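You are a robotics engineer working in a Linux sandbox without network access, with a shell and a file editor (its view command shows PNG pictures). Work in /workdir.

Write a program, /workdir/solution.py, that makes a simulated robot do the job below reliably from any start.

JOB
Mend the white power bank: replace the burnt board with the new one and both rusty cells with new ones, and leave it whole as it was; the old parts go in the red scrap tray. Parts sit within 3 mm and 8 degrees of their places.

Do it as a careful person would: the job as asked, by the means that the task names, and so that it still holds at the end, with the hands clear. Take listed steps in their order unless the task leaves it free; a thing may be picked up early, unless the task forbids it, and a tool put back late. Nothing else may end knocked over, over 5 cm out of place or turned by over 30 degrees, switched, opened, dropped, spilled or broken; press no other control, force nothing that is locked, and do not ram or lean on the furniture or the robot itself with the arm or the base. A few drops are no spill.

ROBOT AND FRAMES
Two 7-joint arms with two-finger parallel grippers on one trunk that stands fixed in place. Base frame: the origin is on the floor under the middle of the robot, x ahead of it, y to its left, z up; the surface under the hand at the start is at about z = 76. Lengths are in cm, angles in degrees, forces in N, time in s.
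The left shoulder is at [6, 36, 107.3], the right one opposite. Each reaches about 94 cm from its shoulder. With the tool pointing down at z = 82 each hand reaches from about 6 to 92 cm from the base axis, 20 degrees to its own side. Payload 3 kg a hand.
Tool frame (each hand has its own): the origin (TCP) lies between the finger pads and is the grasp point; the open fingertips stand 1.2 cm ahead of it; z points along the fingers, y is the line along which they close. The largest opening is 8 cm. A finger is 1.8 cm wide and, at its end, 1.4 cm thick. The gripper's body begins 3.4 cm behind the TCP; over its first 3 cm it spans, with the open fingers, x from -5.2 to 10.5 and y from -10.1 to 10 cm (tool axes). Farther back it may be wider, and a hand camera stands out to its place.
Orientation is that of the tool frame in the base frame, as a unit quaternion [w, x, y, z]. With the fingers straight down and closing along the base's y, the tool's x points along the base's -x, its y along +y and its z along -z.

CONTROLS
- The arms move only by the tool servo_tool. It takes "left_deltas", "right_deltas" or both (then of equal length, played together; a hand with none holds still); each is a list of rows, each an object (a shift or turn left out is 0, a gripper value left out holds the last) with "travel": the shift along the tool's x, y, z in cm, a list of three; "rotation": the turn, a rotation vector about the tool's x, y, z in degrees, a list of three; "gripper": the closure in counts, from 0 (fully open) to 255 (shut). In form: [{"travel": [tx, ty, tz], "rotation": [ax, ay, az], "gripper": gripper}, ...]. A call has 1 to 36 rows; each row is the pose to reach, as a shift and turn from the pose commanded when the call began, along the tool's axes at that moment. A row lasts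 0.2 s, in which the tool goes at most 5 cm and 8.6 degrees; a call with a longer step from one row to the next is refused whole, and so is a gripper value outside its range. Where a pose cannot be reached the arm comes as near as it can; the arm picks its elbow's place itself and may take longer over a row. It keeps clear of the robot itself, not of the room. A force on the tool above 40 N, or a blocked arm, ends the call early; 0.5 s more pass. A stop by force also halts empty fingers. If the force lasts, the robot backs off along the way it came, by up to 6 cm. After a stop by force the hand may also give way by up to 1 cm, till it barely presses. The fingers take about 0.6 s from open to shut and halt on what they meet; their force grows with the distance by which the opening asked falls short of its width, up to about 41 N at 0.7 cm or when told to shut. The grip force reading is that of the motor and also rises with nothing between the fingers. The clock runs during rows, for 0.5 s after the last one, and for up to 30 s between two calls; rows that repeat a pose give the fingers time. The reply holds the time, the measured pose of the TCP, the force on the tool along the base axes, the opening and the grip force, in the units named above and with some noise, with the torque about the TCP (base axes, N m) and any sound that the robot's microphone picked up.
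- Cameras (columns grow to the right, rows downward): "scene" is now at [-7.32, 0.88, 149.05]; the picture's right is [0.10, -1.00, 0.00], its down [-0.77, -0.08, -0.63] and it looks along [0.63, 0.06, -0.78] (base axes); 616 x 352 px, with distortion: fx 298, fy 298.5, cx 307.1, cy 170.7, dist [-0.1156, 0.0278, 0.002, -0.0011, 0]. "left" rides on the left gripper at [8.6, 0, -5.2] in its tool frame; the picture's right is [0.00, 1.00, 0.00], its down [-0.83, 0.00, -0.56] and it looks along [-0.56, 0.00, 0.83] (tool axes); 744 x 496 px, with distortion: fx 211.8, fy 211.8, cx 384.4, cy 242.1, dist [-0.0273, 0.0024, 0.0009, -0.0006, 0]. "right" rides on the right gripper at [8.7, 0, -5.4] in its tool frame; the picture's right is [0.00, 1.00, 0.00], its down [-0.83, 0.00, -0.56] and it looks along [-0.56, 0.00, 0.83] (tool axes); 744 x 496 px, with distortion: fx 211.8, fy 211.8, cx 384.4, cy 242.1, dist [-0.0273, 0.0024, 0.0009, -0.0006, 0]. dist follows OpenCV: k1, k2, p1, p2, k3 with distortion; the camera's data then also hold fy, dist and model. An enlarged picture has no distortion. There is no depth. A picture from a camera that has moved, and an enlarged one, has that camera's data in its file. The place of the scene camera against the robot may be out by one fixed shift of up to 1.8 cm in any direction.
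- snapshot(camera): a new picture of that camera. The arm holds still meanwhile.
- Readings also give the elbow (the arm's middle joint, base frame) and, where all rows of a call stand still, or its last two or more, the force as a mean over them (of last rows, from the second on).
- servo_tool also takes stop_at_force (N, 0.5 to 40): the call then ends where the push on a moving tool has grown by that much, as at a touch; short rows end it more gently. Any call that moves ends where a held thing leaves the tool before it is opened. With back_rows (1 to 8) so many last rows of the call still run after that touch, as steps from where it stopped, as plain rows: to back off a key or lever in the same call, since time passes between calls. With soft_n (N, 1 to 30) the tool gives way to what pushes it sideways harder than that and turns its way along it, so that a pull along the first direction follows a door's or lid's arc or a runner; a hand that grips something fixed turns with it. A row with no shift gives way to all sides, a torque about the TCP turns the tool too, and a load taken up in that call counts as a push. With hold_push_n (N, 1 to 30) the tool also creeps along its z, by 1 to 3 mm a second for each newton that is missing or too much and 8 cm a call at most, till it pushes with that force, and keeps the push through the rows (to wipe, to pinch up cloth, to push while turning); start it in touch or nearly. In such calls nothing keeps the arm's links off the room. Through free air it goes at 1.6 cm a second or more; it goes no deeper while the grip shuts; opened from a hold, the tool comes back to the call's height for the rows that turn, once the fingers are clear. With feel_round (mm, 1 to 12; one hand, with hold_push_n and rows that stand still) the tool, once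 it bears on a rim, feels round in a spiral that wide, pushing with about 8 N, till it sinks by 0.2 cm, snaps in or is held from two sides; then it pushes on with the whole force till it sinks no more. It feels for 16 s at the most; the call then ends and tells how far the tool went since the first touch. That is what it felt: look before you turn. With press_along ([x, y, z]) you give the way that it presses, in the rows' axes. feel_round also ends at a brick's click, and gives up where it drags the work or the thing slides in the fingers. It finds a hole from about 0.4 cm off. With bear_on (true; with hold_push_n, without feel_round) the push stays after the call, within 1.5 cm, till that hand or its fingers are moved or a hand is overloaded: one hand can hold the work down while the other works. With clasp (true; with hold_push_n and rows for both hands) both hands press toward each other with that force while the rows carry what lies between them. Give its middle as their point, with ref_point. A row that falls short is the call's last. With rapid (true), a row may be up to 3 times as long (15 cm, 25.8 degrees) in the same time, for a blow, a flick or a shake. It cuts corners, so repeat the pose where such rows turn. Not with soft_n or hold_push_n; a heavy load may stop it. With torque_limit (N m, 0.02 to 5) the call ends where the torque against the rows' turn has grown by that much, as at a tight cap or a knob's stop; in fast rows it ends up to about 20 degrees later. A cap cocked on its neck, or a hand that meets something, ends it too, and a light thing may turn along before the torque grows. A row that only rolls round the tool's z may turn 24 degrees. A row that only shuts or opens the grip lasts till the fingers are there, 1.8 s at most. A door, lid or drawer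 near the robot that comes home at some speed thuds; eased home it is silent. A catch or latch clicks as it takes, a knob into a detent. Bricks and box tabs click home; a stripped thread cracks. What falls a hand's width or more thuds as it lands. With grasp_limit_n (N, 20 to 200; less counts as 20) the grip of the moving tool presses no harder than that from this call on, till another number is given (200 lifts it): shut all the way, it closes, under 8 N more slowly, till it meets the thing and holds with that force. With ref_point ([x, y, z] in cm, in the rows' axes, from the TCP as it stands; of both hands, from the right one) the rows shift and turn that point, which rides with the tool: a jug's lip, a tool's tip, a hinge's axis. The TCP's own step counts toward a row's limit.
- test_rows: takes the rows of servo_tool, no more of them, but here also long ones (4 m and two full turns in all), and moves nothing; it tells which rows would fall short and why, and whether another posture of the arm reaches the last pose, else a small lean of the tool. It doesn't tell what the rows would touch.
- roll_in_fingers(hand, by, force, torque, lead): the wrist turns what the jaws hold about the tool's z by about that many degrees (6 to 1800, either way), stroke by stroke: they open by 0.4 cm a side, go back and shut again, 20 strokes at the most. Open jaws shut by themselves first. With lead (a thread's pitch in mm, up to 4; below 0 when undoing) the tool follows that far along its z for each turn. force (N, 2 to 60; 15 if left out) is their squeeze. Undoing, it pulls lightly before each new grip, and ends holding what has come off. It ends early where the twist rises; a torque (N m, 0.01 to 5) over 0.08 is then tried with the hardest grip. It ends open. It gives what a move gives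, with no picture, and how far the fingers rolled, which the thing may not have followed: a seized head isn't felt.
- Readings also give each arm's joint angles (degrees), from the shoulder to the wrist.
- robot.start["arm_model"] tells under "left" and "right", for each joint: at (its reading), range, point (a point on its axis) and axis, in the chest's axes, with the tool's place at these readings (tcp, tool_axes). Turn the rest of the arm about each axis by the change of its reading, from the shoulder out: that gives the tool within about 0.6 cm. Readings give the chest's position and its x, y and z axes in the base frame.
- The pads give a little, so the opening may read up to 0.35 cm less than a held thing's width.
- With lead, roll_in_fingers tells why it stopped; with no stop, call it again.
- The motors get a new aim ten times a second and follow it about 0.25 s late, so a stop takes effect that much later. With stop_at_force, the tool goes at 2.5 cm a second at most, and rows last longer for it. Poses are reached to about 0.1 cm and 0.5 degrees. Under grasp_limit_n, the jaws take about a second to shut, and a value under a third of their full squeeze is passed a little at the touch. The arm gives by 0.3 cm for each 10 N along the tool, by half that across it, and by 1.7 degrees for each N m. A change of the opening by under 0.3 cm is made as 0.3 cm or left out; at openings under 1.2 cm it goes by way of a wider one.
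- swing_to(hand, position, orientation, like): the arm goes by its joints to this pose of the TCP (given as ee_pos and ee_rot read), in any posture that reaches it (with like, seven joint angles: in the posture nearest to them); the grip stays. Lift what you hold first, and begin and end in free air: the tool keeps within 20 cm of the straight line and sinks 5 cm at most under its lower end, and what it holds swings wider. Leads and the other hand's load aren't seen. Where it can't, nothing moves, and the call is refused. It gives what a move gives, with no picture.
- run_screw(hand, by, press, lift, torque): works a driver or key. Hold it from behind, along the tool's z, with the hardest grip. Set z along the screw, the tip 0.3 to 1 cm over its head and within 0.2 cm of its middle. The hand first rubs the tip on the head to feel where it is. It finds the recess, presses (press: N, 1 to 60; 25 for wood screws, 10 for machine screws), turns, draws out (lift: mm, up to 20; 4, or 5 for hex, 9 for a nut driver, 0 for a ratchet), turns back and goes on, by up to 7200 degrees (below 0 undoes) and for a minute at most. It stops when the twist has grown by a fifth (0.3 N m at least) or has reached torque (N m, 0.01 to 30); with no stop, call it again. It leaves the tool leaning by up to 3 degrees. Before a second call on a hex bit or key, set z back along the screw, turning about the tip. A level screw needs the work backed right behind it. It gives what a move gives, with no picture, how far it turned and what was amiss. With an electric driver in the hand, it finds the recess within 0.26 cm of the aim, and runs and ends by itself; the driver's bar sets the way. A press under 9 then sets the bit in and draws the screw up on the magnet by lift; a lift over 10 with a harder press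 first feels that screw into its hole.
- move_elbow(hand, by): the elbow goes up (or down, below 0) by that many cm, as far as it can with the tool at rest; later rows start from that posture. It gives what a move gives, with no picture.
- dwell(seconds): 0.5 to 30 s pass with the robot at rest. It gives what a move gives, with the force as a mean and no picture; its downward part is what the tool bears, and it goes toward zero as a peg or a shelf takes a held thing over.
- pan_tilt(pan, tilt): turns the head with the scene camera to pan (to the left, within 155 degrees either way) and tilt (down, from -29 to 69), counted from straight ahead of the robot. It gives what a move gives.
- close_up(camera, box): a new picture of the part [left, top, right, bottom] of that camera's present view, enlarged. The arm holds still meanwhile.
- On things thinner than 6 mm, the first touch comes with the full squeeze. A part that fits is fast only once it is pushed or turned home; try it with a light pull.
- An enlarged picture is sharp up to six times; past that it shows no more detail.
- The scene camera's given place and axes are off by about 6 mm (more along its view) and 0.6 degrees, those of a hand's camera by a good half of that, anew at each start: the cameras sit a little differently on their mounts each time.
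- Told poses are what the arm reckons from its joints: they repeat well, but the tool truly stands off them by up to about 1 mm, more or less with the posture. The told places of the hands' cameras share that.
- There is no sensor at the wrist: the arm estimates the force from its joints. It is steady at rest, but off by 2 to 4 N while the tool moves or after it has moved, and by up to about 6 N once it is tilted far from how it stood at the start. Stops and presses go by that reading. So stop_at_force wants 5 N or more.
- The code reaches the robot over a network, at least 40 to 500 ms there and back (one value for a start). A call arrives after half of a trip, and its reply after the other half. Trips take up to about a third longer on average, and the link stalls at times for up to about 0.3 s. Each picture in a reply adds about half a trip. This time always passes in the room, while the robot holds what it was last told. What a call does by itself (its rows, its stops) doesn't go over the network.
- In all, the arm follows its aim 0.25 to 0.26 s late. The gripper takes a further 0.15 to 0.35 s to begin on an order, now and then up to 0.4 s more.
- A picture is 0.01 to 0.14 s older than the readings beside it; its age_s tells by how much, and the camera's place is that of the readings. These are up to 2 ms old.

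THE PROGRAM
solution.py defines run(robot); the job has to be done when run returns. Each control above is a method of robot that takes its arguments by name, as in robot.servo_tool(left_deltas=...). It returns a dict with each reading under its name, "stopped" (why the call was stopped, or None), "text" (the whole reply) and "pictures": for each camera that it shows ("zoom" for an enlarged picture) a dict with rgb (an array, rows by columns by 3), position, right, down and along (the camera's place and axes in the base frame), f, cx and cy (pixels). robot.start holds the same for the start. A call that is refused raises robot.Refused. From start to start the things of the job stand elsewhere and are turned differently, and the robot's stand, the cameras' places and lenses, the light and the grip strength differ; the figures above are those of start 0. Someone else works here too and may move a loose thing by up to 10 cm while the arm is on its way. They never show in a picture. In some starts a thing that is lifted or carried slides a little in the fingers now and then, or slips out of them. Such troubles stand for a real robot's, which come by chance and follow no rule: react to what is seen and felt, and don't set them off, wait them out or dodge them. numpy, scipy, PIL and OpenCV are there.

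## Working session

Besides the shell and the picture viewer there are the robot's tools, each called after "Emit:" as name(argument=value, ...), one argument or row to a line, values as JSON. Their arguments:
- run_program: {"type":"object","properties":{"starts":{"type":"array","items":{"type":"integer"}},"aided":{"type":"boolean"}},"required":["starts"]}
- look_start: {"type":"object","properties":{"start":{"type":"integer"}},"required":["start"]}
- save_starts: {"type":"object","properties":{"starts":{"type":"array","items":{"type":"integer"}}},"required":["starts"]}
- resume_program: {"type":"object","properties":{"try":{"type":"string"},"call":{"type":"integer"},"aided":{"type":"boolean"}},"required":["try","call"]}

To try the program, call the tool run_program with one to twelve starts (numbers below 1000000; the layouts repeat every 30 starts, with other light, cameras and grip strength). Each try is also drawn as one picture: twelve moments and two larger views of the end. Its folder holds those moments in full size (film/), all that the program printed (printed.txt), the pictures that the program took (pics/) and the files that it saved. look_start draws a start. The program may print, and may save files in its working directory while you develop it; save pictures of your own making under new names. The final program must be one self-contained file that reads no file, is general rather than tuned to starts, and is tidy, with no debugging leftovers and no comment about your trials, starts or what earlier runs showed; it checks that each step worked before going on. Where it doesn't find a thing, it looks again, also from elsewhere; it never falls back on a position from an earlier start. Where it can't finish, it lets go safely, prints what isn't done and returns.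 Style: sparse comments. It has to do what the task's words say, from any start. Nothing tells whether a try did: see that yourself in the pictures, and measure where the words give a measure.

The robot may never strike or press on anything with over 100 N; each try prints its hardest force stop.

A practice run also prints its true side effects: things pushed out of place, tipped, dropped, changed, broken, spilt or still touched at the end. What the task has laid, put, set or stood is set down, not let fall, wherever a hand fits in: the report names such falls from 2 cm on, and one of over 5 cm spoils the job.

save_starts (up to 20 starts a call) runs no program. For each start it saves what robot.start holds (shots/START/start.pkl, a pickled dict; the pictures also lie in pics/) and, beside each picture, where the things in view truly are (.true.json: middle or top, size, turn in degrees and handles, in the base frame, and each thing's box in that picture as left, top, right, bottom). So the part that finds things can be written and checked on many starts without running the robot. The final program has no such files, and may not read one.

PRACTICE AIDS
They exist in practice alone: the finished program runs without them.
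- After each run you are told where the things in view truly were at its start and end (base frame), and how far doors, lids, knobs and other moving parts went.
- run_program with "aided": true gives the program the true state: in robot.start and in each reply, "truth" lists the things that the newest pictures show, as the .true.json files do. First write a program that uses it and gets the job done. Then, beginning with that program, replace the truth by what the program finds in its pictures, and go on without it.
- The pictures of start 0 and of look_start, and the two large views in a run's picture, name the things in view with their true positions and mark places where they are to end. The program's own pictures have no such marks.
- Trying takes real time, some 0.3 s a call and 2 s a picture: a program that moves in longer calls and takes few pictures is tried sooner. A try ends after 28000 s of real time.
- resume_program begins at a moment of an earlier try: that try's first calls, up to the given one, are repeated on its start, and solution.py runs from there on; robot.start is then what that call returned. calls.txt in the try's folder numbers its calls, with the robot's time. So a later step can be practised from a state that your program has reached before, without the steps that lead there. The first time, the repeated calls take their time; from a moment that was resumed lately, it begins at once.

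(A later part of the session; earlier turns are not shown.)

```bash
cd /workdir && cat dev/p5_*.py; sed -n 1,330p dev/p6_*.py
```

```text
# ---------------------------------------------------------------- the bench

class Bench:
    """Maps of the bench seen from above: where it is bare, and how high the clutter stands."""
    STEP, SHAPE = 0.25, (240, 400)
    MARGINS = ((0.25, 0, np.inf), (0.5, 0.1, 10), (1, 0.2, 4), (1.75, 0.3, 1.5))  # sideways, upward, cost

    def __init__(self, middle):
        self.middle = middle.copy()
        self.corner = middle - self.STEP * np.array(self.SHAPE) / 2
        self.places = self.corner + self.STEP * grid(*map(np.arange, self.SHAPE))
        self.tint = self.bare = None
        self.top = np.ones(self.SHAPE, bool)
        self.clutter = np.full(self.SHAPE, -np.inf)

    def cells(self, P):
        return tuple(((P[..., :2] - self.corner) / self.STEP + 0.5).clip(0, np.array(self.SHAPE) - 1).astype(int).T)

    def widen(self, image, radius):
        size = 2 * int(np.ceil(radius / self.STEP)) + 1
        disc = cv2.getStructuringElement(cv2.MORPH_ELLIPSE, (size, size))
        return cv2.dilate(image.astype(np.float32), disc).astype(image.dtype)

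    def distance(self, mask):
        return self.STEP * ndimage.distance_transform_edt(~mask)

    def stack(self, P):
        heights = np.full(self.SHAPE, -np.inf)
        np.maximum.at(heights, self.cells(P), P[:, 2])
        return heights

    def level(self, view, image, z):
        """The image laid on the level plane at height z."""
        lens = np.array([[view.f, 0, view.centre[0]], [0, view.f, view.centre[1]], [0, 0, 1]])
        plane = np.array([[0, self.STEP, self.corner[0]], [self.STEP, 0, self.corner[1]], [0, 0, z], [0, 0, 1]])
        return cv2.warpPerspective(image, lens @ inv(view.T)[:3] @ plane, self.SHAPE[::-1],
                                   flags=cv2.INTER_LINEAR | cv2.WARP_INVERSE_MAP, borderValue=(np.nan,) * 4)

    def relief(self, views):
        """Points where the edges of most pictures meet, each the best one along its lines of sight."""
        greys = [cv2.GaussianBlur(view.mask(brightness), (0, 0), 0.6) for view in views]
        heights, accord = BENCH + np.arange(-0.6, 16, 0.3), []
        for z in heights:
            total, count = np.zeros((2,) + self.SHAPE, np.float32), np.zeros(self.SHAPE, np.float32)
            for view, grey in zip(views, greys):
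                image = self.level(view, grey, z)
                slope = np.array([cv2.Sobel(image, -1, dx, 1 - dx, scale=1 / 8) for dx in (0, 1)])
                slope /= cv2.magnitude(*slope) + 2.5
                count += np.isfinite(slope[0])
                total += cv2.patchNaNs(slope, 0)
            accord.append(cv2.blur(cv2.magnitude(*total) / (count + 5), (3, 3)))
        accord = np.array(accord)
        level, *cell = np.nonzero((accord > 0.3) & (accord == ndimage.maximum_filter1d(accord, 5, 0)))
        P, score = np.c_[self.corner + self.STEP * np.transpose(cell), heights[level]], accord[(level, *cell)]
        wins, seen, through = np.zeros((3, len(P)))
        for view, grey in zip(views, greys):
            u = view.pixels(P)
            pixel = view.index(u)
            shown = view.inside(u) & np.isfinite(grey[pixel])
            best = np.zeros_like(grey)
            np.maximum.at(best, pixel, score * shown)
            wins += shown & (score > 0.95 * cv2.dilate(best, np.ones((3, 3)))[pixel])
            seen += shown
            wood = self.wooden(view.mask(warmth), view.mask(greenness))
            through += shown & ndimage.binary_erosion(wood, iterations=3)[pixel]
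        P = P[(wins > 0.35 * (seen + 2)) & (through < 1) & (seen > 4)]
        P = P[cKDTree(P).query_ball_point(P, 1.0, return_length=True) > 6]
        tree = cKDTree(P)
        cluster = connected_components(tree.sparse_distance_matrix(tree, 1.5, output_type='coo_matrix'))[1]
        return P[(np.bincount(cluster)[cluster] > 25) | (P[:, 2] < BENCH + 4)]

    def wooden(self, warm, greenish):
        return np.hypot(warm - self.tint[0], greenish - self.tint[1]) < 0.6 * norm(self.tint)

    def chart(self, views, things):
        tint = np.ma.median(np.ma.masked_invalid(
            [[self.level(view, view.mask(colour), BENCH) for colour in (warmth, greenness)] for view in views]), 0)
        self.tint = np.ma.median(tint[:, 40:160].reshape(2, -1), 1).filled()
        self.bare = ndimage.binary_opening(self.wooden(*tint.filled(np.nan)), iterations=3)
        self.top = np.maximum.accumulate(self.bare, axis=0)
        known = np.isfinite(self.stack(np.concatenate([thing.points for thing in things])))
        counts = (self.distance(~self.top) > 1.5) & (self.distance(~self.bare) < 0.8) & (self.distance(known) > 0.8)
        self.clutter = np.where(counts, self.stack(self.relief(views)), -np.inf)
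        self.clutter[self.clutter < BENCH + 1] = -np.inf

    def heights(self, P):
        """The heights of the clutter and the points P, grown by each margin."""
        tops = np.maximum(self.clutter, self.stack(P)).clip(0)
        return [(self.widen(tops, wide) + high).clip(BENCH + 0.1) for wide, high, _ in self.MARGINS]

    def crowding(self, heights, P):
        cells = self.cells(P)
        return next((cost for tops, (_, _, cost) in zip(heights, self.MARGINS) if (P[:, 2] < tops[cells]).any()), 0)


# ---------------------------------------------------------------- the job

SURVEY = ((-7, 30), (4, 24), (-3, 16), (8, 11), (-8, 5), (2, -1))
LIKE, SHARE = 0.95, 0.45
CRUISE = BENCH + 8.7
SAG = 2.2  # room under a load for it to slide in the fingers


def upright(T, point):
    """T stood straight about one of its points."""
    return pose(apply(T, point)) @ turn(z=heading(T)) @ pose(-np.asarray(point, float))


def level_with(T, other):
    return raised(T, other[2, 3] - T[2, 3])


def off_floor(G, most, floor=BENCH):
    """Tool poses raised a little where the fingers would touch what lies under them."""
    return pose((floor + 0.2 - apply(G, TIPS)[..., 2].min(-1, keepdims=True)).clip(0, most) * (0, 0, 1)) @ G


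def gripping(T, grip, floor=BENCH):
    G = T @ grip.pose
    return off_floor(pose(G[..., :3, 3], (turn(z=grip.skew) @ G)[..., :3, :3]), 0.9, floor)


def squared(hold, grip):
    """The flat pads centre and straighten what they hold."""
    return twist(untwist(hold @ grip.pose) * [1, 0, 1, 0, 1, 0]) @ inv(grip.pose)


def apart(A, B, length, angle):
    v = untwist(inv(A) @ B)
    return norm(v[:3]) > length or norm(v[3:]) > angle


class Job:
    def __init__(self, robot):
        self.robot = robot
        self.arms = [Arm(robot, side) for side in ('right', 'left')]
        self.arm = self.bench = self.old_traces = None
        self.bank = Thing('power bank', BANK, 'mounted', shift())
        self.shell = Thing('shell', SHELL, 'mounted', shift(z=SHELL_SEAT))
        self.burnt = Thing('burnt board', BURNT, 'mounted', shift(z=BOARD_SEAT))
        self.spacer = Thing('spacer', SPACER, 'mounted', shift(z=SPACER_SEAT))
        self.slots = [Thing('cell', CELL, 'mounted', shift(x, 0, CELL_SEAT)) for x in SLOTS]
        self.tray = Thing('scrap tray', TRAY)
        self.cells = [Thing('new cell', CELL) for _ in range(2)]
        self.board = Thing('new board', BOARD, seat=self.burnt.seat)
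        self.things = [self.bank, self.shell, self.burnt, self.spacer, *self.slots, self.tray, *self.cells, self.board]
        self.rusty, self.first_views, self.litter = [], [], np.zeros((0, 3))

    def others(self, *without):
        return [thing for thing in self.things if thing.T is not None and thing not in without]

    def at_bank(self, thing):
        return norm(thing.centre[:2] - self.bank.T[:2, 3]) < 4.5

    def heights(self, *without):
        P = [thing.points for thing in self.others(*without)]
        if self.tray.T is not None:
            P.append(apply(self.tray.T, self.litter))
        return self.bench.heights(np.concatenate(P))

    # ------------------------------------------------------------ moving about

    def use(self, arm):
        for other in self.arms:
            if other is not arm and other.miss(other.rest) > 1:
                self.arm = other
                self.hover(other.rest)
        self.arm = arm

    def hover(self, T, above=0.0):
        """Travels to a place over T, high enough to clear everything on the way."""
        arm = self.arm
        T, lift = raised(T, above), BENCH
        if self.bench:
            tops, bodies = self.heights(arm.load)[-1] + 0.7, [(hand(arm.width), 0)]
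            floor = CRUISE if norm((T - arm.aim)[:2, 3]) > 7 else BENCH
            if arm.load:
                bodies.append((apply(arm.hold, arm.load.kind.skin), SAG))
            for step, (P, sag) in itertools.product([arm.aim, *arm.path([arm.aim, T], 1.5, 8)], bodies):
                Q = apply(step, P)
                lift = max(lift, step[2, 3] + ((tops[self.bench.cells(Q)] + sag).clip(floor) - Q[:, 2]).max())
        ends = [raised(end, max(0, min(lift, 108) - end[2, 3])) for end in (arm.aim, T)]
        if arm.elbow[2] < 112:
            arm.read(self.robot.move_elbow(hand=arm.side, by=10))
        if not all(arm.miss(end) < 0.3 or arm.go(end) for end in ends):
            self.check_grip()
            easy = tool_pose(48, 12 * arm.sign, 102, spin=arm.middle / 2)
            arm.go(level_with(arm.aim, easy))
            if not arm.go(easy, level_with(T, easy), ends[1]):
                self.check_grip()
                raise Setback()

    def stand_over(self, point, height, spin):
        """Brings the hand to where its camera looks down on the point."""
        T = tool_pose(*point[:2], point[2] + height, spin=spin)
        self.hover(self.arm.within_reach(T @ shift(x=height / 5 - 7.5), 68))

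    def ranked(self, arm, poses, costs, P, heights):
        """Yields the cost and number of the tool poses that are free, the cheapest first."""
        costs, waiting = costs + arm.strain(poses), []
        for k in np.argsort(costs)[:np.isfinite(costs).sum()]:
            while waiting and waiting[0][0] <= costs[k]:
                yield heapq.heappop(waiting)
            cost = costs[k] + self.bench.crowding(heights, apply(poses[k], P))
            if np.isfinite(cost):
                heapq.heappush(waiting, (cost, k))
        yield from sorted(waiting)

    def reachable(self, poses, ranked, before=()):
        """The number of the first of the ranked poses that the arm can get to."""
        failed = []
        for _, k in ranked:
            if all(apart(poses[k], T, 8, 25) for T in failed):
                if self.arm.reaches(*before, raised(poses[k], 10), poses[k]):
                    return k
                failed.append(poses[k])
            if len(failed) == 4:
                break
        return None

    # ------------------------------------------------------------ finding things

    def find_bank(self):
        views = [View(picture) for picture in self.robot.start['pictures'].values()]
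        for pan, tilt in ((0, 50), (25, 45), (-25, 45), (0, 62), (None, None)):
            score, self.bank.T = find(BANK, views, grid(np.arange(25., 90), np.arange(-45., 45), (0,)), loose=False)
            if score > 0.8:
                return
            if pan is None:
                raise Trouble('the power bank is not to be seen')
            self.use(None)
            self.robot.pan_tilt(pan=pan, tilt=tilt)
            views = [View(self.robot.snapshot(camera='scene')['pictures']['scene'])]

    def overviews(self, jitter):
        views, middle = [], self.bench.middle if self.bench else self.bank.T[:2, 3]
        for arm in sorted(self.arms, key=lambda arm: arm is not self.arm):
            self.use(arm)
            if not arm.load and arm.width < 7.5:
                arm.jaws(8)
            for k, (dx, dy) in enumerate(SURVEY):
                x, y = middle + [dx + arm.sign, dy * arm.sign] + random.uniform(-jitter, jitter, 2)
                self.hover(arm.within_reach(tool_pose(x, y, 104 + 3 * (k % 2)), 66))
                views.append(arm.overview())
        self.use(next((arm for arm in self.arms if arm.load), self.arm))
        return views

    def masked(self, thing, views):
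        """The views without the other things; a part out of the bank can only be where the bench has changed."""
        shapes = []
        for other in self.others(thing):
            bears = (other is self.tray or other.state == 'mounted') and other.kind.colour is not thing.kind.colour
            for P in (apply(other.T, solid.corners) for solid in other.kind.solids if not solid.mark):
                shapes.append((P, P[:, 2].max() if bears else 1000))
        shapes.sort(key=lambda shape: shape[0][:, 2].max())
        earlier = self.first_views if thing.kind in (SHELL, SPACER, BURNT, RUSTY) else ()
        return [view.without(shapes, earlier) for view in views]

    def places(self, thing):
        """Where a loose thing may be: on the bench, on something low, or on the vice and the bank."""
        xy = self.bench.places[self.bench.distance(self.bench.top).ravel() < 4][::3]
        if thing.kind in (BURNT, RUSTY) and self.tray.T is not None:
            xy = xy[(abs((xy - self.tray.T[:2, 3]) @ self.tray.T[:2, :2]) > (7, 5.5)).any(1)]
        near = xy[norm(xy - self.bank.T[:2, 3]) < 8]
        heights = (0,) if thing is self.tray else np.arange(0, 12, 0.8)
        return np.concatenate([np.insert(xy if height < 2 else near, 2, height, 1) for height in heights])

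    def spot(self, thing, views, before):
        score, T = find(thing.kind, self.masked(thing, views), self.places(thing), thing is not self.tray)
        if score > LIKE:
            turned = before is not None and lean(T) < 45 and T[:3, 0] @ before[:3, 0] < 0
            thing.T = T @ turn(z=180 * turned)
            thing.oriented = thing.kind is not BOARD and not (thing.kind is CELL and lean(T) > 45)

    def survey(self, lost=None):
        """Looks over the whole bench with both hands, and finds the loose things that are not where they were."""
        views, loose = [], [thing for thing in self.things if thing.state == 'loose']
        before = [thing.T for thing in loose]
        for jitter in (0, 4, 0, 7):
            newest = self.overviews(jitter)
            views = views[-len(newest):] + newest
            if not self.bench:
                self.bench, self.first_views = Bench(self.bank.T[:2, 3]), newest
                near = [*self.bank.T[:2, 3], 0] + grid((-1, 0, 1), (-1, 0, 1), (0,))
                self.bank.T = find(BANK, views, near, loose=False)[1]
                self.shell.T = self.bank.T @ self.shell.seat
            for thing in loose:
                if thing is lost or thing.T is None or likeness(thing.kind, newest, thing.T[None])[0] < 0.7:
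                    thing.T = None
            for thing, T in zip(loose, before):
                if thing.T is None:
                    self.spot(thing, views, T)
            missing = [thing.name for thing in loose if thing.T is None]
            if not missing:
                self.bench.chart(newest, self.others(self.arm.load))
                for view in newest:
                    view.masks.clear()
                return
        raise Trouble(f'the {missing[0]} is not to be found')

    def blockers(self, thing):
        return [other.body for other in self.others(thing) if other.state != 'loose']

    def refit(self, thing, views, spread, scales=(1, 2)):
        """Fits a thing's model to the views; False if they do not show it there."""
        best, step = SHARE, None
        for scale in scales:
            T, share = fit_pose(views, thing.kind.solids, thing.T, thing.centre, np.multiply(spread, scale),
                                self.blockers(thing), thing.T)
            if share > best:
                best, step = share + 0.03, T @ inv(thing.T)
            if best > 0.75:
                break
        for other in self.others():
            if step is not None and (other is thing or thing is self.bank and other.state == 'mounted'):
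                other.T = step @ other.T
        return step is not None

    def sight_bank(self, part):
        """Takes the bank's place anew, as this arm in this posture sees it."""
        view = self.arm.look(np.r_[apply(self.bank.T, hoop(5.3, 3.3, (3.2,))), part.points], 5)
        if not self.refit(self.bank, [view], (0.1, 0.1, 0.05, 0.1, 0.1, 0.3), (1, 3)):
            raise Lost(self.bank)
        return view

    def overlook_bank(self):
        """A view of the bank from across its row of cells."""
        if not (self.arm and self.arm.load):
            self.use(min(self.arms, key=lambda arm: arm.span(self.bank.T @ shift(z=20) @ DOWN)))
        self.hover(tool_pose(*self.bank.T[:2, 3], 96, spin=heading(self.bank.T) % 180 - 90 + self.arm.middle / 3))
        view = self.arm.look(np.r_[self.bank.points, apply(self.bank.T @ self.shell.seat, SHELL.skin)])
        if not self.refit(self.bank, [view], (0.5, 0.5, 0.1, 0.1, 0.1, 2)):
            raise Trouble('the vice is not to be seen')
        return view

    def examine(self, thing, grip):
        """Finds a loose thing's exact pose from straight above and from over the grip; returns the views."""
        arm, views = self.arm, []
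        for back in (6, 0):
            G = gripping(thing.T, grip, thing.floor)
            self.hover(arm.within_reach(pose(-back * G[:3, 0] * [1, 1, 0]) @ raised(G, 4), 69))
            views.append(arm.look(thing.points, 25))
            if not self.refit(thing, views, (0.4, 0.4, 0.4, 4, 4, 4), (1, 0.5, 1, 2)):
                raise Lost(thing)
        return views

    def choices(self, thing):
        """The poses of a thing that look alike and count alike."""
        T = thing.T
        if thing.kind.spins is ROUND and lean(T) > 45:
            T = T @ turn(z=np.degrees(np.arctan2(T[2, 1], T[2, 0])))
        if thing.state == 'mounted':
            return T @ np.array([turn(z=spin) for spin in thing.kind.spins if spin % 180 == 0])
        return T @ np.array([turn(z=spin) for spin in thing.kind.spins])

    def orient(self, thing):
        """Finds out which end is which: a board by its traces, a lying cell by its button."""
        poses = self.choices(thing)
        options = [(cost, arm, grip, T) for arm in self.arms for grip in thing.kind.grips
                   for cost, T in zip(arm.strain(gripping(poses, grip)) + 2 * grip.cost, poses)]
        _, arm, grip, thing.T = min(options, key=lambda option: option[0])
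        self.use(arm)
        views = self.examine(thing, grip)
        if thing.kind is BOARD:
            if agreement(self.old_traces, traces(views[0], thing.T)) < 0:
                thing.T = thing.T @ turn(z=180)
        elif not self.button_up(thing, views[1]):
            thing.T = thing.T @ shift(z=6.39) @ turn(y=180)
        thing.oriented = True

    def button_up(self, thing, view):
        near = apply(inv(thing.T), view.T[:3, 3])[2] > 3.2
        ring = shade([view], green, apply(thing.T, hoop(0.6, 0.6, (6.39 * near,)))).mean()
        return (ring > 0.5) == near

    def check_tray(self):
        """Maps what lies in the tray; returns by how many square centimetres that has grown."""
        self.stand_over(self.tray.centre, 14, self.arm.stance(self.arm.aim)[5])
        view = self.arm.look(self.tray.points, 20)
        if not self.refit(self.tray, [view], (0.5, 0.5, 0.05, 0.1, 0.1, 2)):
            raise Lost(self.tray)
        P = grid(np.arange(-25, 26) / 4, np.arange(-19, 20) / 4, (TRAY_FLOOR + 0.8,))
        floor = view.read(view.mask(redness), apply(self.tray.T, P).reshape(51, 39, 3))
        taken = floor < 0.3 * np.nanpercentile(floor, 70)
        before, self.litter = len(self.litter), P[ndimage.binary_opening(taken, np.ones((3, 3))).ravel()] + (0, 0, 1.1)
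        return (len(self.litter) - before) / 16

    # ------------------------------------------------------------ places to put things

    def spots(self, thing, rest=UPRIGHT):
        """Bare places on the bench, away from the work that is still to be done."""
        bench, middle, heights = self.bench, self.bank.T[:2, 3], self.heights(thing)
        tops = heights[-1]
        room = bench.distance(~ndimage.binary_closing(bench.bare, iterations=5) | (tops > BENCH + 0.5))
        tall = bench.distance(tops > BENCH + 4)
        v = grid(middle[0] + np.arange(-20, 12, 2), middle[1] + np.arange(-36, 37, 2), (0,), (0,), (0,), range(0, 360, 30))
        poses = resting(thing.kind, rest, v)
        cells = bench.cells(apply(poses, thing.kind.skin[::7]))
        room, tall = room[cells].min(0), tall[cells].min(0)
        costs = norm(v[:, :2] - middle) / 20 + (4 - room).clip(0) / 2 + (9 - tall).clip(0) / 3
        for other in self.others(thing):
            if other.state == 'loose':
                costs += ((20 if other is self.tray else 16) - norm(v[:, :2] - other.centre[:2])).clip(0) / 3
        if thing.kind.spins is not ROUND:
            costs += (wrap(v[:, 5] - heading(self.bank.T)) / 60) ** 2
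        poses, costs = poses[room > 1.2], costs[room > 1.2]
        if rest is LYING:
            takes = gripping(poses, RIGHTING)
            costs += np.minimum(*[arm.strain(takes) for arm in self.arms])
            costs += [bench.crowding(heights, apply(G, RIGHTING.hand)) for G in takes]
        return poses, costs

    def scrap_spots(self, thing):
        """Places in the tray, best along a wall; a cell may be let go with one end a little raised."""
        rests, headings = [(UPRIGHT, 0)], range(0, 360, 90)
        if thing.kind is RUSTY:
            rests = [(turn(y=side * (90 - slope)), slope / 10) for side in (-1, 1) for slope in (0, 12, 22, 30)]
            headings = range(0, 360, 15)
        v = grid(np.arange(-4.9, 5, 0.7), np.arange(-3.4, 3.5, 0.85), (TRAY_FLOOR,), (0,), (0,), headings)
        tray = shift(*self.tray.T[:2, 3]) @ turn(z=heading(self.tray.T))
        gaps = self.bench.distance(np.isfinite(self.bench.stack(apply(self.tray.T, self.litter))))
        poses, costs = [], []
        for rest, cost in rests:
```

```bash
cd /workdir && sed -n 331,722p dev/p6_*.py
```

```text
            T = resting(thing.kind, rest, v)
            P = apply(T, thing.kind.skin[::5])
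            inside = (abs(P[..., :2]) < (6, 4.5)).all((1, 2))
            T, P = tray @ T[inside], P[inside]
            gap = gaps[self.bench.cells(apply(tray, P))].min(0)
            T[gap < 0.3, 2, 3] += 1.9
            poses.append(T)
            costs.append(cost + 1.5 * (3.5 - norm(P[..., :2]).min(1)).clip(0) + 3 * (1.2 - gap).clip(0) + 12 * (gap < 0.3))
        return np.concatenate(poses), np.concatenate(costs)

    def seats(self, thing):
        poses = [self.bank.T @ thing.seat @ turn(z=spin) for spin in thing.kind.spins if spin % 180 == 0]
        return np.array(poses), np.zeros(len(poses))

    # ------------------------------------------------------------ picking up

    def plan(self, thing, goals):
        """The best arm and grip for taking a thing to one of the goals."""
        spun, (poses, costs), heights = self.choices(thing), goals(thing), self.heights(thing)
        floor, in_bank = thing.floor, self.at_bank(thing) and lean(thing.T) < 20
        seating, options = goals == self.seats, []
        for arm, grip in itertools.product(self.arms, thing.kind.grips):
            if seating and not grip.exact:
                continue
            takes = gripping(spun, grip, floor)
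            take = list(self.ranked(arm, takes, 0, PALM if in_bank else grip.hand, heights))
            if take:
                k = take[0][1]
                puts = off_floor(poses @ inv(squared(inv(takes[k]) @ spun[k], grip)), 0.3)
                put = list(itertools.islice(self.ranked(arm, puts, costs, PALM if seating else grip.hand, heights), 40))
                if put:
                    cost = grip.cost + take[0][0] + put[0][0] + 0.5 * (arm is not self.arm)
                    options.append((cost, arm, grip, takes, take, puts, put))
        for _, arm, grip, takes, take, puts, put in sorted(options, key=lambda option: option[0])[:8]:
            self.use(arm)
            k = self.reachable(takes, take)
            if k is not None and self.reachable(puts, put, [raised(takes[k], 10)]) is not None:
                thing.T = spun[k]
                return grip
        return None

    def pick(self, thing, grip):
        arm = self.arm
        arm.jaws(grip.opening)
        if thing.state == 'mounted':
            self.hover(gripping(thing.T, grip), 4)
            self.sight_bank(thing)
        else:
            self.examine(thing, grip)
        if lean(thing.T) < 2.5:
            thing.T = upright(thing.T, grip.pose[:3, 3])
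        G = gripping(thing.T, grip, thing.floor)
        self.hover(G, 4)
        if not self.descend(G):
            arm.go(raised(G, 4), pace=1)
            raise Lost(thing)
        if arm.miss(G) > 0.12:
            arm.settle(G)
        arm.jaws(0)
        if abs(arm.width - grip.width) > 0.1 + 0.08 * grip.width:
            arm.jaws(grip.opening)
            arm.go(raised(G, 4), pace=1)
            raise Lost(thing)
        arm.hold = arm.first_hold = squared(inv(arm.at) @ thing.T, grip)
        arm.load, arm.grip, arm.secure, thing.state = thing, grip, True, 'held'
        arm.go(raised(arm.aim, 1 + thing.kind.entry if self.at_bank(thing) else 1.5), pace=0.5)
        self.check_grip()

    def check_grip(self):
        arm = self.arm
        if arm.load and arm.width < arm.grip.width / 2:
            raise Lost(self.let_go())

    def check_hold(self, view):
        """Measures how the load, if there is one, sits in the fingers; True if it has not moved there."""
        arm, thing, before = self.arm, self.arm.load, self.arm.hold
        if not thing:
            return True
        self.check_grip()
        guesses = [(0, 0, (0.05, 0.03, 0.05, 0.2, 0.5, 0.3)), (0, 0, (0.4, 0.03, 0.5, 0.2, 6, 0.3))]
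        guesses += [(slide, swing, (0.4, 0.05, 0.4, 3, 7, 1))
                    for swing in (0, *both(14, 28, 45)) for slide in (0.7, 1.4, 2.1, 0)]
        best, found = 0.42, None
        for k, (slide, swing, spread) in enumerate(guesses):
            T = arm.at @ squared(inv(arm.at) @ raised(arm.at @ turn(y=swing) @ before, -slide), arm.grip)
            for _ in range(1 + (k > 1)):
                T, share = fit_pose([view], thing.kind.solids, T, arm.at[:3, 3], spread, self.blockers(thing), arm.at)
            if share > best + 0.08:
                best, found = share, T
            if k and best > 0.6:
                break
        if found is not None:
            thing.T, arm.hold = found, inv(arm.at) @ found
        arm.secure = found is not None and not apart(inv(arm.hold), inv(arm.first_hold), 1, 12)
        return not apart(inv(before), inv(arm.hold), 0.3, 3)

    def let_go(self):
        arm, thing = self.arm, self.arm.load
        arm.load, thing.state = None, 'loose'
        arm.jaws(arm.grip.opening)
        return thing

    def take(self, thing, goals):
        """Picks a thing up as the goals need it; else moves it or a neighbour to a better place and returns False."""
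        if self.arm.load is thing:
            return True
        if not thing.oriented:
            self.orient(thing)
        grip = self.plan(thing, goals)
        if grip:
            self.pick(thing, grip)
            return True
        loose = [other for other in self.others(thing, self.tray) if other.state == 'loose']
        for other in sorted([thing, *loose], key=lambda other: norm(other.centre - thing.centre)):
            if norm(other.centre - thing.centre) < 14 and self.move_aside(other):
                return False
        raise Trouble(f'there is no way to take the {thing.name}')

    def move_aside(self, thing):
        if not thing.oriented:
            self.orient(thing)
        for rest in thing.kind.rests:
            goals = functools.partial(self.spots, rest=rest)
            grip = self.plan(thing, goals)
            if grip:
                self.pick(thing, grip)
                if not self.lay(thing, goals):
                    raise Trouble(f'there is no room for the {thing.name}')
                return True
        return False

    # ------------------------------------------------------------ putting down

    def choose(self, thing, goals):
        arm = self.arm
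        poses, costs = goals(thing)
        puts, P = off_floor(poses @ inv(arm.hold), 0.5), PALM if goals == self.seats else arm.grip.hand
        k = self.reachable(puts, self.ranked(arm, puts, costs, P, self.heights(thing)))
        return None if k is None else poses[k]

    def descend(self, G):
        """A touch is believed only if it is felt again at a slow pace."""
        return self.arm.go(G, touch=7) or self.arm.go(G, pace=0.2, touch=7)

    def lower(self, G, slow):
        """Goes down till the load touches; returns how far over G that was."""
        arm = self.arm
        there = raised(arm.aim, G[2, 3] - arm.at[2, 3])
        if arm.at[2, 3] < G[2, 3] + slow or self.descend(raised(there, slow)):
            arm.go(raised(there, -0.4), pace=0.1, touch=6)
        self.check_grip()
        return arm.at[2, 3] - G[2, 3]

    def lay(self, thing, goals):
        arm, scrapping = self.arm, goals == self.scrap_spots
        self.hover(arm.aim)
        self.check_hold(arm.look(thing.points, 25))
        for _ in range(4):
            goal = self.choose(thing, goals)
            if goal is None:
                return False
            self.hover(goal @ inv(arm.hold), 3)
            if scrapping:
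                before, view = self.tray.T, arm.look(self.tray.points, 20)
                if not self.refit(self.tray, [view], (0.2, 0.2, 0.05, 0.1, 0.1, 1)) or apart(before, self.tray.T, 0.4, 2):
                    self.check_tray()
                    continue
            if not self.check_hold(arm.look(thing.points, 25)):
                continue
            G = goal @ inv(arm.hold)
            arm.go(level_with(G, arm.at))
            short = self.lower(G, 0.6)
            if short < 0.5 or short < 2.5 and not (self.check_hold(arm.look(thing.points, 25)) and arm.secure):
                self.let_go()
                arm.go(raised(arm.aim, 4), pace=1)
                if scrapping:
                    self.write_off(thing)
                elif not self.refit(thing, [arm.look(thing.points, 25)], (0.2, 0.2, 0.1, 1, 1, 2)):
                    raise Lost(thing)
                return True
            arm.go(raised(arm.aim, 3), pace=1)
            self.survey()
        return False

    def write_off(self, thing):
        T, thing.T, thing.state = thing.T, None, 'scrapped'
        if self.check_tray() < 3:
            thing.T, thing.state = T, 'loose'
            raise Lost(thing)

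    def line_up(self, thing, seat):
        """The tool pose that puts the load into its seat; None if the load has just slid."""
        view = self.sight_bank(thing)
        if not (self.check_hold(view) and self.arm.secure):
            return None
        goal = self.bank.T @ seat
        if thing is self.board:
            self.refit(self.spacer, [view], (0.06, 0.06, 0.02, 0.2, 0.2, 0.4))
        if thing in (self.board, self.shell):
            goal[:2] = upright(self.spacer.T, (0, 0, 0.9))[:2]
        return goal @ inv(self.arm.hold)

    def insert(self, thing, goal):
        """Brings the load down from over its seat; True if it went all the way in."""
        arm, entry, seat = self.arm, thing.kind.entry, inv(self.bank.T) @ goal
        G = self.line_up(thing, seat)
        for height in (entry + 1, entry + 0.6):
            if G is not None:
                arm.go(level_with(G, arm.at))
                self.descend(raised(G, height))
                G = self.line_up(thing, seat)
        if G is None or arm.at[2, 3] > G[2, 3] + entry + 1:
            return False
        arm.settle(level_with(G, arm.at))
        slack = 0.5 if thing is self.shell else 0.2
        if self.lower(G, entry + 0.3) > slack:
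            if not self.check_hold(arm.look(thing.points, 25)):
                return False
            arm.servo([row(np.zeros(6))] * 3, hold_push_n=10, feel_round=3)
            self.check_grip()
        return arm.at[2, 3] - G[2, 3] < slack

    def seat(self, thing):
        """Puts a held part into the bank; one that is held badly is laid aside to be gripped anew."""
        arm = self.arm
        goal = self.choose(thing, self.seats) if arm.secure else None
        if goal is None:
            self.lay(thing, self.spots)
            return False
        self.hover(goal @ inv(arm.hold), thing.kind.entry + 1)
        if not self.insert(thing, goal):
            inside = max(goal[2, 3] + thing.kind.entry - thing.T[2, 3], 0)
            arm.go(raised(arm.aim, inside + 1.5), pace=0.5)
            return False
        self.let_go()
        thing.state = 'mounted'
        arm.go(raised(arm.aim, 4), pace=1)
        if not self.find_at_seat(thing, self.sight_bank(thing)):
            raise Lost(thing)
        return thing.state == 'mounted'

    def find_at_seat(self, thing, view):
        """Whether the view shows the part at its seat; it counts as mounted only if it sits right."""
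        before = thing.T
        thing.T = seat = min(self.seats(thing)[0], key=lambda T: norm(untwist(inv(T) @ before)))
        core = thing.kind.core
        top = apply(seat, core[core[:, 2] == core[:, 2].max()])
        there = (shade([view], thing.kind.colour, top).mean() > 0.3
                 and self.refit(thing, [view], (0.1, 0.1, 0.06, 0.5, 0.5, 1)))
        thing.state = 'mounted' if there and not apart(seat, thing.T, 0.3, 4) else 'loose'
        if not there:
            thing.T = before
        return there

    # ------------------------------------------------------------ the steps

    def recover(self, thing):
        """Looks for a thing in its seat, in the tray if it is scrap, and then all over the bench."""
        if thing is self.bank or self.at_bank(thing):
            view = self.overlook_bank()
            if thing is self.bank or thing.seat is not None and self.find_at_seat(thing, view):
                return
        if thing.kind in (BURNT, RUSTY) and self.check_tray() >= 3:
            thing.state, thing.T = 'scrapped', None
        else:
            self.survey(thing)

    def persist(self, attempt):
        lost = []
        for _ in range(12):
            try:
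                while lost:
                    self.recover(lost[-1])
                    lost.pop()
                if attempt():
                    return
            except Setback as setback:
                lost += [thing for thing in setback.args if thing not in lost]
        raise Trouble('the step went wrong again and again')

    def park(self, thing):
        if thing.state == 'loose' and not self.at_bank(thing):
            return True
        return self.take(thing, self.spots) and self.lay(thing, self.spots)

    def scrap(self, thing):
        if thing.state != 'scrapped' and self.take(thing, self.scrap_spots) and not self.lay(thing, self.scrap_spots):
            self.lay(thing, self.spots)
        return thing.state == 'scrapped'

    def mount(self, thing):
        return thing.state == 'mounted' or self.take(thing, self.seats) and self.seat(thing)

    def prepare(self):
        for arm in self.arms:
            if not any(arm.find_camera() for _ in range(2)):
                raise Trouble(f'the {arm.side} camera does not show the fingers')
        self.find_bank()
        self.survey()
        self.persist(lambda: self.check_tray() is not None)
        self.overlook_bank()
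        for thing in self.things:
            if thing.state == 'mounted':
                thing.T = self.bank.T @ thing.seat
        return True

    def study_board(self):
        self.stand_over(self.burnt.centre, 4, heading(self.bank.T) % 180 - 90)
        views = [self.arm.look(self.burnt.points, 25)]
        if not self.refit(self.burnt, views, (0.15, 0.15, 0.05, 0.3, 0.3, 1)):
            raise Lost(self.bank)
        self.old_traces = traces(views[0], self.burnt.T)
        return True

    def sort_cells(self):
        views = []
        for spin in (0, self.arm.middle / 3, self.arm.middle):
            self.stand_over(apply(self.bank.T, (0, 0, 9.2)), 8, spin)
            views.append(self.arm.look(np.concatenate([cell.points for cell in self.slots]), 20))
            fresh = [shade(views, green, apply(cell.T, hoop(0.62, 0.62, (6.39,)))).mean() for cell in self.slots]
            order = np.argsort(fresh)
            if fresh[order[2]] > fresh[order[1]] + 0.4:
                self.rusty = [self.slots[k] for k in sorted(order[:2])]
                for old, new in zip(self.rusty, self.cells):
                    old.name, old.kind, new.seat = 'rusty cell', RUSTY, old.seat
                return True
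        raise Trouble('the rusty cells cannot be told from the good ones')

    def press_shell(self):
        arm = self.arm
        arm.jaws(0)
        for force in (25, 30):
            top = tool_pose(*apply(self.bank.T, (0, 0, SHELL_SEAT + 7.69 + 1.22)), spin=arm.stance(arm.aim)[5])
            self.hover(top, 2)
            self.lower(top, 1)
            arm.servo([row(np.zeros(6))] * 10, hold_push_n=force)
            snapped, proud = 'snap' in arm.text, arm.at[2, 3] - top[2, 3]
            arm.go(raised(top, 4), pace=1)
            if snapped:
                return True
        if proud > 0.15:
            raise Trouble('the shell does not snap home')
        return True

    def clear_hands(self):
        self.use(None)
        return True

    def steps(self):
        return [('finding the parts', self.prepare),
                ('taking the shell off', lambda: self.park(self.shell)),
                ('looking at the burnt board', self.study_board),
                ('scrapping the burnt board', lambda: self.scrap(self.burnt)),
                ('taking the spacer off', lambda: self.park(self.spacer)),
                ('finding the rusty cells', self.sort_cells),
                ('scrapping the first rusty cell', lambda: self.scrap(self.rusty[0])),
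                ('scrapping the second rusty cell', lambda: self.scrap(self.rusty[1])),
                ('fitting the first new cell', lambda: self.mount(self.cells[0])),
                ('fitting the second new cell', lambda: self.mount(self.cells[1])),
                ('putting the spacer back', lambda: self.mount(self.spacer)),
                ('fitting the new board', lambda: self.mount(self.board)),
                ('putting the shell back', lambda: self.mount(self.shell)),
                ('pressing the shell home', self.press_shell),
                ('clearing the hands', self.clear_hands)]

    def give_up(self):
        """Sets down what a hand holds and takes both hands clear."""
        problems = (Trouble, Setback, self.robot.Refused)
        for arm in self.arms:
            self.arm = arm
            with contextlib.suppress(*problems):
                if arm.load and not self.lay(arm.load, self.spots):
                    self.lay(arm.load, functools.partial(self.spots, rest=arm.load.kind.rests[-1]))
            with contextlib.suppress(*problems):
                if arm.load:
                    self.lower(raised(arm.at, BENCH - arm.load.points[:, 2].min()), 1)
                    self.let_go()
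        with contextlib.suppress(*problems):
            self.clear_hands()


def run(robot):
    job = Job(robot)
    steps = job.steps()
    for done, (_, step) in enumerate(steps):
        try:
            job.persist(step)
        except (Trouble, robot.Refused) as problem:
            job.give_up()
            print(f'Stopped: {problem}. Not done: ' + ', '.join(name for name, _ in steps[done:-1]) + '.')
            return
    print('The power bank is mended and the old parts are in the scrap tray.')
```

```bash
cd /workdir && cat dev/dbg.py dev/drop.py dev/off3.py tools/ed.py dev/t16.py
```

```text
# ================================================================ development wrapper
import pickle, time, os, traceback, glob
np.set_printoptions(precision=2, suppress=True, linewidth=220)
_S = {'n': 0, 'f': None, 't': 0, 'calls': 0, 'truth': {}, 't0': time.time()}
def LOG(*a):
    print(f"[{_S['calls']} {_S['t']:.0f}s]", *a, file=_S['f'], flush=True)
class _Robot:
    def __init__(self, r): self.r = r; self.start = r.start; self.Refused = r.Refused
    def __getattr__(self, k):
        f = getattr(self.r, k)
        def g(**kw):
            out = f(**kw); _S['calls'] += 1; _S['t'] = out.get('t', _S['t'])
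            txt = out.get('text', '')
            heard = [l for l in txt.split('\n') if 'heard' in l or 'feel' in l or 'felt' in l]
            opts = {a: b for a, b in kw.items() if 'deltas' not in a}
            if k != 'test_rows' and (out.get('stopped') or heard or 'hold_push_n' in kw or k == 'move_elbow'):
                side = 'left' if 'left_deltas' in kw or kw.get('hand') == 'left' else 'right'
                LOG('   ', k, opts, 'STOP:', out.get('stopped'), heard, out.get(side + '_ee_pos'), 'F', out.get(side + '_force'), 'w', out.get(side + '_gripper_width'))
            if k == 'test_rows' and 'fall short' in txt: LOG('    test_rows:', txt[:230].replace('\n', ' '))
            for s in ('left', 'right'):
                if s + '_elbow' in out and out[s + '_elbow'][2] < 112: LOG('    low elbow', s, out[s + '_elbow'])
            if k == 'servo_tool' and ('short' in txt or 'reach' in txt): LOG('    short:', [l[:260] for l in txt.split('\n') if 'short' in l or 'reach' in l])
            if 'truth' in out: _S['truth'] = out['truth']
            return out
        return g
def _draw(v, solids, T, blockers, text):
    im = v.rgb[:, :, ::-1].copy()
    P, _ = rims(v, solids, inv(v.T) @ T, blockers)
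    for u in v.pixels(apply(T, P)): cv2.circle(im, (int(u[0] * 16), int(u[1] * 16)), 12, (255, 0, 255), -1, cv2.LINE_AA, 4)
    cv2.putText(im, text, (4, 14), 0, 0.5, (0, 255, 255), 1)
    return im
_fit_pose = fit_pose
def fit_pose(views, solids, T, centre, spread, blockers=(), axes=np.eye(4)):
    T1, share = _fit_pose(views, solids, T, centre, spread, blockers, axes)
    F = pose(centre, axes[:3, :3]); _S['n'] += 1
    name = next((n for n, k in globals().items() if isinstance(k, Kind) and k.solids is solids), '?')
    LOG(f"    fit{_S['n']:03d} {name} v{len(views)} sp{spread[0]:.2f} share {share:.2f} d", untwist(inv(F) @ T1 @ inv(T) @ F), 'at', T1[:3, 3], f'h{heading(T1):.1f} l{lean(T1):.1f}')
    cv2.imwrite(f"fit{_S['n']:03d}.jpg", _draw(views[-1], solids, T1, blockers, f"{_S['n']} {name} {share:.2f}"), [1, 80])
    pickle.dump(([_pack(v) for v in views], name, T, centre, spread, [(_name(s), t) for s, t in blockers], axes, T1), open(f"fit{_S['n']:03d}.pkl", 'wb'))
    return T1, share
def _name(solids):
    return next((n for n, k in globals().items() if isinstance(k, Kind) and k.solids is solids), None) or -2 * solids[0].corners[:, 1].max()
def _pack(v):
    return dict(jpg=cv2.imencode('.jpg', v.rgb, [1, 97])[1], f=v.f, cx=v.centre[0], cy=v.centre[1], T=v.T, blockers=[(_name(s), t) for s, t in v.blockers])
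_find = find
def find(kind, views, places, loose=True):
    sc, T = _find(kind, views, places, loose)
    LOG('    find', next(n for n, k in globals().items() if k is kind), f'{sc:.2f}', None if T is None else (apply(T, kind.middle), f'h{heading(T):.0f} l{lean(T):.0f}'))
    return sc, T
def _wrap(cls, name, before=None, after=None):
    f = getattr(cls, name)
    def g(self, *a, **k):
        if before: before(self, *a, **k)
        try: r = f(self, *a, **k)
        except Lost as e:
            if not getattr(e, 'logged', 0): e.logged = 1; LOG('  LOST', e.args[0].name, 'in', name, 'line', traceback.extract_tb(e.__traceback__)[-1].lineno)
            raise
        if after: after(self, r, *a, **k)
        return r
    setattr(cls, name, g)
def _gd(g): return None if g is None else (untwist(inv(DOWN) @ g.pose)[[0, 2, 4, 5]], g.width, g.skew)
def _survey_saved(self, views, things):
    _S['sv'] = _S.get('sv', 0) + 1
    pickle.dump(([_pack(v) for v in views], self.corner, [(t.name, _name(t.kind.solids), t.T, t.state) for t in things]), open(f"survey{_S['sv']}.pkl", 'wb'))
_wrap(Bench, 'chart', _survey_saved)
_wrap(Job, 'plan', after=lambda s, r, t, *a: LOG('  plan', t.name, s.arm.side, _gd(r), None if r is None else s.arm.stance(gripping(t.T, r))))
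_wrap(Job, 'choose', after=lambda s, r, t, *a: LOG('  choose', None if r is None else (s.arm.stance(r @ inv(s.arm.hold)), f'lean {lean(r):.0f}')))
_wrap(Job, 'pick', after=lambda s, r, t, g: LOG('  picked', t.name, 'w', s.arm.width, 'hold', untwist(s.arm.hold @ g.pose)))
_wrap(Job, 'lower', after=lambda s, r, G, *a: LOG(f'  lower short {r:.2f}', untwist(inv(G) @ s.arm.at)))
_wrap(Job, 'check_hold', after=lambda s, r, v: s.arm.load and LOG('  hold', r, untwist(s.arm.hold @ s.arm.grip.pose), 'w', s.arm.width))
_wrap(Arm, 'settle', after=lambda s, r, T: LOG('  settled', untwist(inv(T) @ s.at)))
_wrap(Arm, 'find_camera', after=lambda s, r: LOG('  camera', r, untwist(inv(s.told_mount) @ s.mount)))
for _n in ('seat', 'lay', 'examine', 'hover', 'sight_bank'): _wrap(Job, _n)
_wrap(Job, 'check_tray', after=lambda s, r: LOG(f'  tray grown {r:.1f} total {len(s.litter) / 16:.1f}'))
_wrap(Job, 'find_at_seat', after=lambda s, r, t, v: LOG('  seated', r and t.state == 'mounted', r, untwist(inv(s.bank.T @ t.seat) @ t.T)))
_wrap(Job, 'recover', lambda s, t: LOG('  RECOVER', t.name, t.state))
_wrap(Job, 'sort_cells', after=lambda s, r: LOG('  rusty', [s.slots.index(c) for c in s.rusty]))
_wrap(Job, 'button_up', after=lambda s, r, t, v: LOG('  button_up', r, apply(inv(t.T), v.T[:3, 3])))
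_agreement = agreement
def agreement(a, b):
    r = _agreement(a, b); LOG(f'  traces agree {r:.2f}'); return r
_overviews = Job.overviews
def _ov(self, jitter):
    V = _overviews(self, jitter); _S['ov'] = _S.get('ov', 0) + 1
    pickle.dump([_pack(v) for v in V], open(f"views{_S['ov']}.pkl", 'wb')); pickle.dump(_state(self), open(f"viewstate{_S['ov']}.pkl", 'wb')) if self.bench else 0
    LOG('  overviews', _S['ov'])
    return V
Job.overviews = _ov
_likeness = likeness
def likeness(kind, views, poses):
    r = _likeness(kind, views, poses)
    if len(poses) == 1: LOG('    likeness', next(n for n, k in globals().items() if k is kind), r)
    return r
def _state(job):
    kinds = {k: n for n, k in globals().items() if isinstance(k, Kind)}
    return dict(things=[{**t.__dict__, 'kind': kinds[t.kind]} for t in job.things], bench=job.bench and job.bench.__dict__, rusty=[job.slots.index(c) for c in job.rusty], first=[_pack(v) for v in job.first_views], litter=job.litter, traces=job.old_traces,
                arm=job.arm and job.arm.side, arms=[(a.mount, a.told_mount, a.aim, {**a.lens, 'rgb': np.zeros(a.lens['rgb'].shape[:2], bool)}) for a in job.arms], calls=_S['calls'])
def _restore(job, st):
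    for t, d in zip(job.things, st['things']): t.__dict__.update(d); t.kind = globals()[d['kind']]
    job.bench = Bench.__new__(Bench); job.bench.__dict__.update(st['bench']); job.rusty = [job.slots[k] for k in st['rusty']]; job.litter, job.old_traces = st['litter'], st['traces']
    job.first_views = [View({**p, 'rgb': cv2.imdecode(p['jpg'], 1)}, p['T'], [(fingers(n), t) for n, t in p['blockers']]) for p in st['first']]
    for a, (m, tm, aim, lens) in zip(job.arms, st['arms']):
        a.mount, a.told_mount, a.aim, a.lens = m, tm, aim, lens
        if a.side == st['arm']: job.arm = a
    _S['calls'] = st['calls']
_steps = Job.steps
def _logged_steps(job):
    first = 0
    if RESUME:
        first = RESUME[1]; _restore(job, pickle.load(open(f'/workdir/runs/{RESUME[0]}/state{first:02d}.pkl', 'rb')))
    def step(k, name, f):
        def g():
            if _S.get('step') != k:
                _S['step'] = k
                LOG(f'STEP {k} {name}  (real {time.time() - _S["t0"]:.0f}s)')
                if k: pickle.dump(_state(job), open(f'state{k:02d}.pkl', 'wb'))
            try: return f()
            except Lost: raise
            except Trouble: pickle.dump(_state(job), open('state99.pkl', 'wb')); LOG(traceback.format_exc()); raise
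            except BaseException: LOG(traceback.format_exc()); raise
        return g
    return [(name, step(k, name, f)) for k, (name, f) in enumerate(_steps(job)) if first <= k <= LAST or k == len(_steps(job)) - 1]
Job.steps = _logged_steps
_run = run
def run(robot):
    _S['f'] = open('log.txt', 'w'); r = _Robot(robot)
    if RESUME: r.start = {**robot.start, 'pictures': {s: robot.snapshot(camera=s)['pictures'][s] for s in ('left', 'right')}}
    try: _run(r)
    except Exception as e: print('EXC', repr(e)); LOG(traceback.format_exc())
    LOG('END')

_D = dict(load=None, armed=None, n=0, rng=None)
_servo = Arm.servo
def _drop_servo(self, rows, **options):
    if _D['rng'] is None: _D['rng'] = np.random.default_rng(int(self.lens['rgb'].sum()))
    rng = _D['rng']
    if self.load is not None and _D['load'] is not self.first_hold:
        _D['load'] = self.first_hold
        _D['armed'] = rng.choice([0, 1, 1, 2]) if rng.random() < DROP_P.get(self.load.name, DROP_P['*']) and _D['n'] < DROP_N else None
    if self.load and not options and len(rows) > 2 and _D['armed'] is not None:
        _D['armed'] -= 1
        if _D['armed'] < 0:
            _D['armed'] = None; _D['n'] += 1
            k = rng.integers(0, len(rows) - 2)
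            g = int(255 * (1 - min(8, self.width + 0.7) / 8))
            T = self.aim @ twist(np.r_[rows[k + 1]['travel'], rows[k + 1]['rotation']]) @ self.hold
            LOG('  DROP', self.load.name, 'row', k, 'of', len(rows), 'near', T[:3, 3])
            _servo(self, rows[:k] + [{**r, 'gripper': g} for r in rows[k:k + 2]])
            _servo(self, [{**row(np.zeros(6)), 'gripper': 255}] * 2)
            self.stopped = 'dropped'
            return
    _servo(self, rows, **options)
Arm.servo = _drop_servo
DROP_P, DROP_N = {'*': 0.4}, 4
import sys,json,glob,pickle,time,os
exec(open('/workdir/dev/off2.py').read())
KINDS={n:k for n,k in list(globals().items()) if isinstance(k,Kind)}
def sol(n): return KINDS[n].solids if isinstance(n,str) else fingers(n)
def unpack(p):
    return View({**p,'rgb':cv2.imdecode(p['jpg'],1)},p['T'],[(sol(n),t) for n,t in p['blockers']])
def rundir(r): return glob.glob(f'/workdir/runs/{r}')[0] if '_' in r else sorted(glob.glob(f'/workdir/runs/*_start{r}'))[-1]
def loadsurvey(r,k=1):
    V,corner,th=pickle.load(open(f'{rundir(r)}/survey{k}.pkl','rb'))
    return [unpack(p) for p in V],Bench(corner+Bench.STEP*np.array(Bench.SHAPE)/2),[Thing(n,KINDS[k],s,None,T) for n,k,T,s in th]
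def loadfit(r,k):
    V,name,T,centre,spread,bl,axes,T1=pickle.load(open(f'{rundir(r)}/fit{k:03d}.pkl','rb'))
    return [unpack(p) for p in V],KINDS[name].solids,T,centre,spread,[(sol(n),t) for n,t in bl],axes,T1
def showmap(b,things=()):
    H=np.maximum(b.clutter,BENCH-1)
    im=cv2.applyColorMap(((H-BENCH+1)*15).clip(0,255).astype(np.uint8),cv2.COLORMAP_TURBO)
    im[b.bare&(H<BENCH)]=(60,80,100)
    for t in things: im[b.cells(t.points)]=255
    return im
class FakeRobot:
    Refused=ValueError
    def __init__(s):
        s.start=pickle.load(open('/workdir/shots/0/start.pkl','rb'))
    def test_rows(s,**k): return {'text':''}
def loadjob(r,k):
    st=pickle.load(open(f'{rundir(r)}/'+(k if isinstance(k,str) else f'state{k:02d}')+'.pkl','rb')); job=Job(FakeRobot())
    for t,d in zip(job.things,st['things']): t.__dict__.update(d); t.kind=KINDS[d['kind']]
    job.bench=Bench.__new__(Bench); job.bench.__dict__.update(st['bench']); job.rusty=[job.slots[k] for k in st['rusty']]; job.litter,job.old_traces=st['litter'],st['traces']
    job.first_views=[unpack(p) for p in st['first']]
    for a,(m,tm,aim,lens) in zip(job.arms,st['arms']):
        a.mount,a.told_mount,a.aim,a.lens=m,tm,aim,lens; a.at=aim
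        if a.side==st['arm']: job.arm=a
    def use(arm): job.arm=arm
    job.use=use
    return job
def loadviews(r,k): return [unpack(p) for p in pickle.load(open(f'{rundir(r)}/views{k}.pkl','rb'))]
def crop(v,c,h=60,sc=3,items=()):
    u=v.pixels(np.array(c,float)).round().astype(int).clip(-100,800); im=np.pad(draw(v,items,sc),((200*sc,200*sc),(200*sc,200*sc),(0,0)))
    return im[(u[1]+200-h)*sc:(u[1]+200+h)*sc,(u[0]+200-h)*sc:(u[0]+200+h)*sc]
import glob
def _file(a):
    fs=[f for f in sorted(glob.glob('/workdir/dev/p[1-9]_*.py'))+['/workdir/dev/dbg.py'] if a in open(f).read()]
    if len(fs)!=1 or open(fs[0]).read().count(a)!=1: print('!!! FAILED',len(fs),repr(a[:90])); return None
    return fs[0]
def sub(a, b):
    f=_file(a)
    if f: s=open(f).read(); open(f,'w').write(s.replace(a,b))
def between(a, b, new):
    f=_file(a)
    if f: s=open(f).read(); i=s.index(a); j=s.index(b,i+1); open(f,'w').write(s[:i]+new+s[j:])
exec(open('/workdir/dev/off3.py').read())
_find=find
def find(*a,**k):
    global LASTS
    r=_find(*a,**k); LASTS=r[0]; return r
for d in sorted(glob.glob('/workdir/runs/02[46]_*'))[int(sys.argv[1])::2]:
    r=os.path.basename(d)
    j=loadjob(r,1); V,b,things=loadsurvey(r,1); out=[]
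    loose=[t for t in j.things if t.state=='loose']; old=[t.T for t in loose]
    oldc=[t.centre for t in loose]
    for t in loose: t.T=None
    for t,T in zip(loose,old):
        j.spot(t,V,None)
        if t.T is None: out.append(f'{t.name} MISSING {LASTS:.2f}'); continue
        k=int(np.argmin([norm(t.centre-c) for c in oldc])); ax=2 if t.kind is CELL else 0
        out.append(f'{t.name[-5:]} {LASTS:.2f} d{norm(t.centre-oldc[k]):.2f} a{np.degrees(np.arccos(min(1,abs(t.T[:3,ax]@old[k][:3,ax])))):.0f} l{lean(t.T):.0f}/{lean(old[k]):.0f}')
    print(r,' | '.join(out),flush=True)
    for t,o in ((j.cells[0],j.board),(j.board,j.cells[0])):
        keep=t.T,o.T; c=o.centre; t.T=o.T=None
        s=_find(t.kind,j.masked(t,V),[*c[:2],0]+grid(np.arange(-2,2.1,.5),np.arange(-2,2.1,.5),(0,.8,1.6)))[0]; t.T,o.T=keep
        print(f'      {o.name} as {t.name} {s:.2f}',end='')
    print()
```

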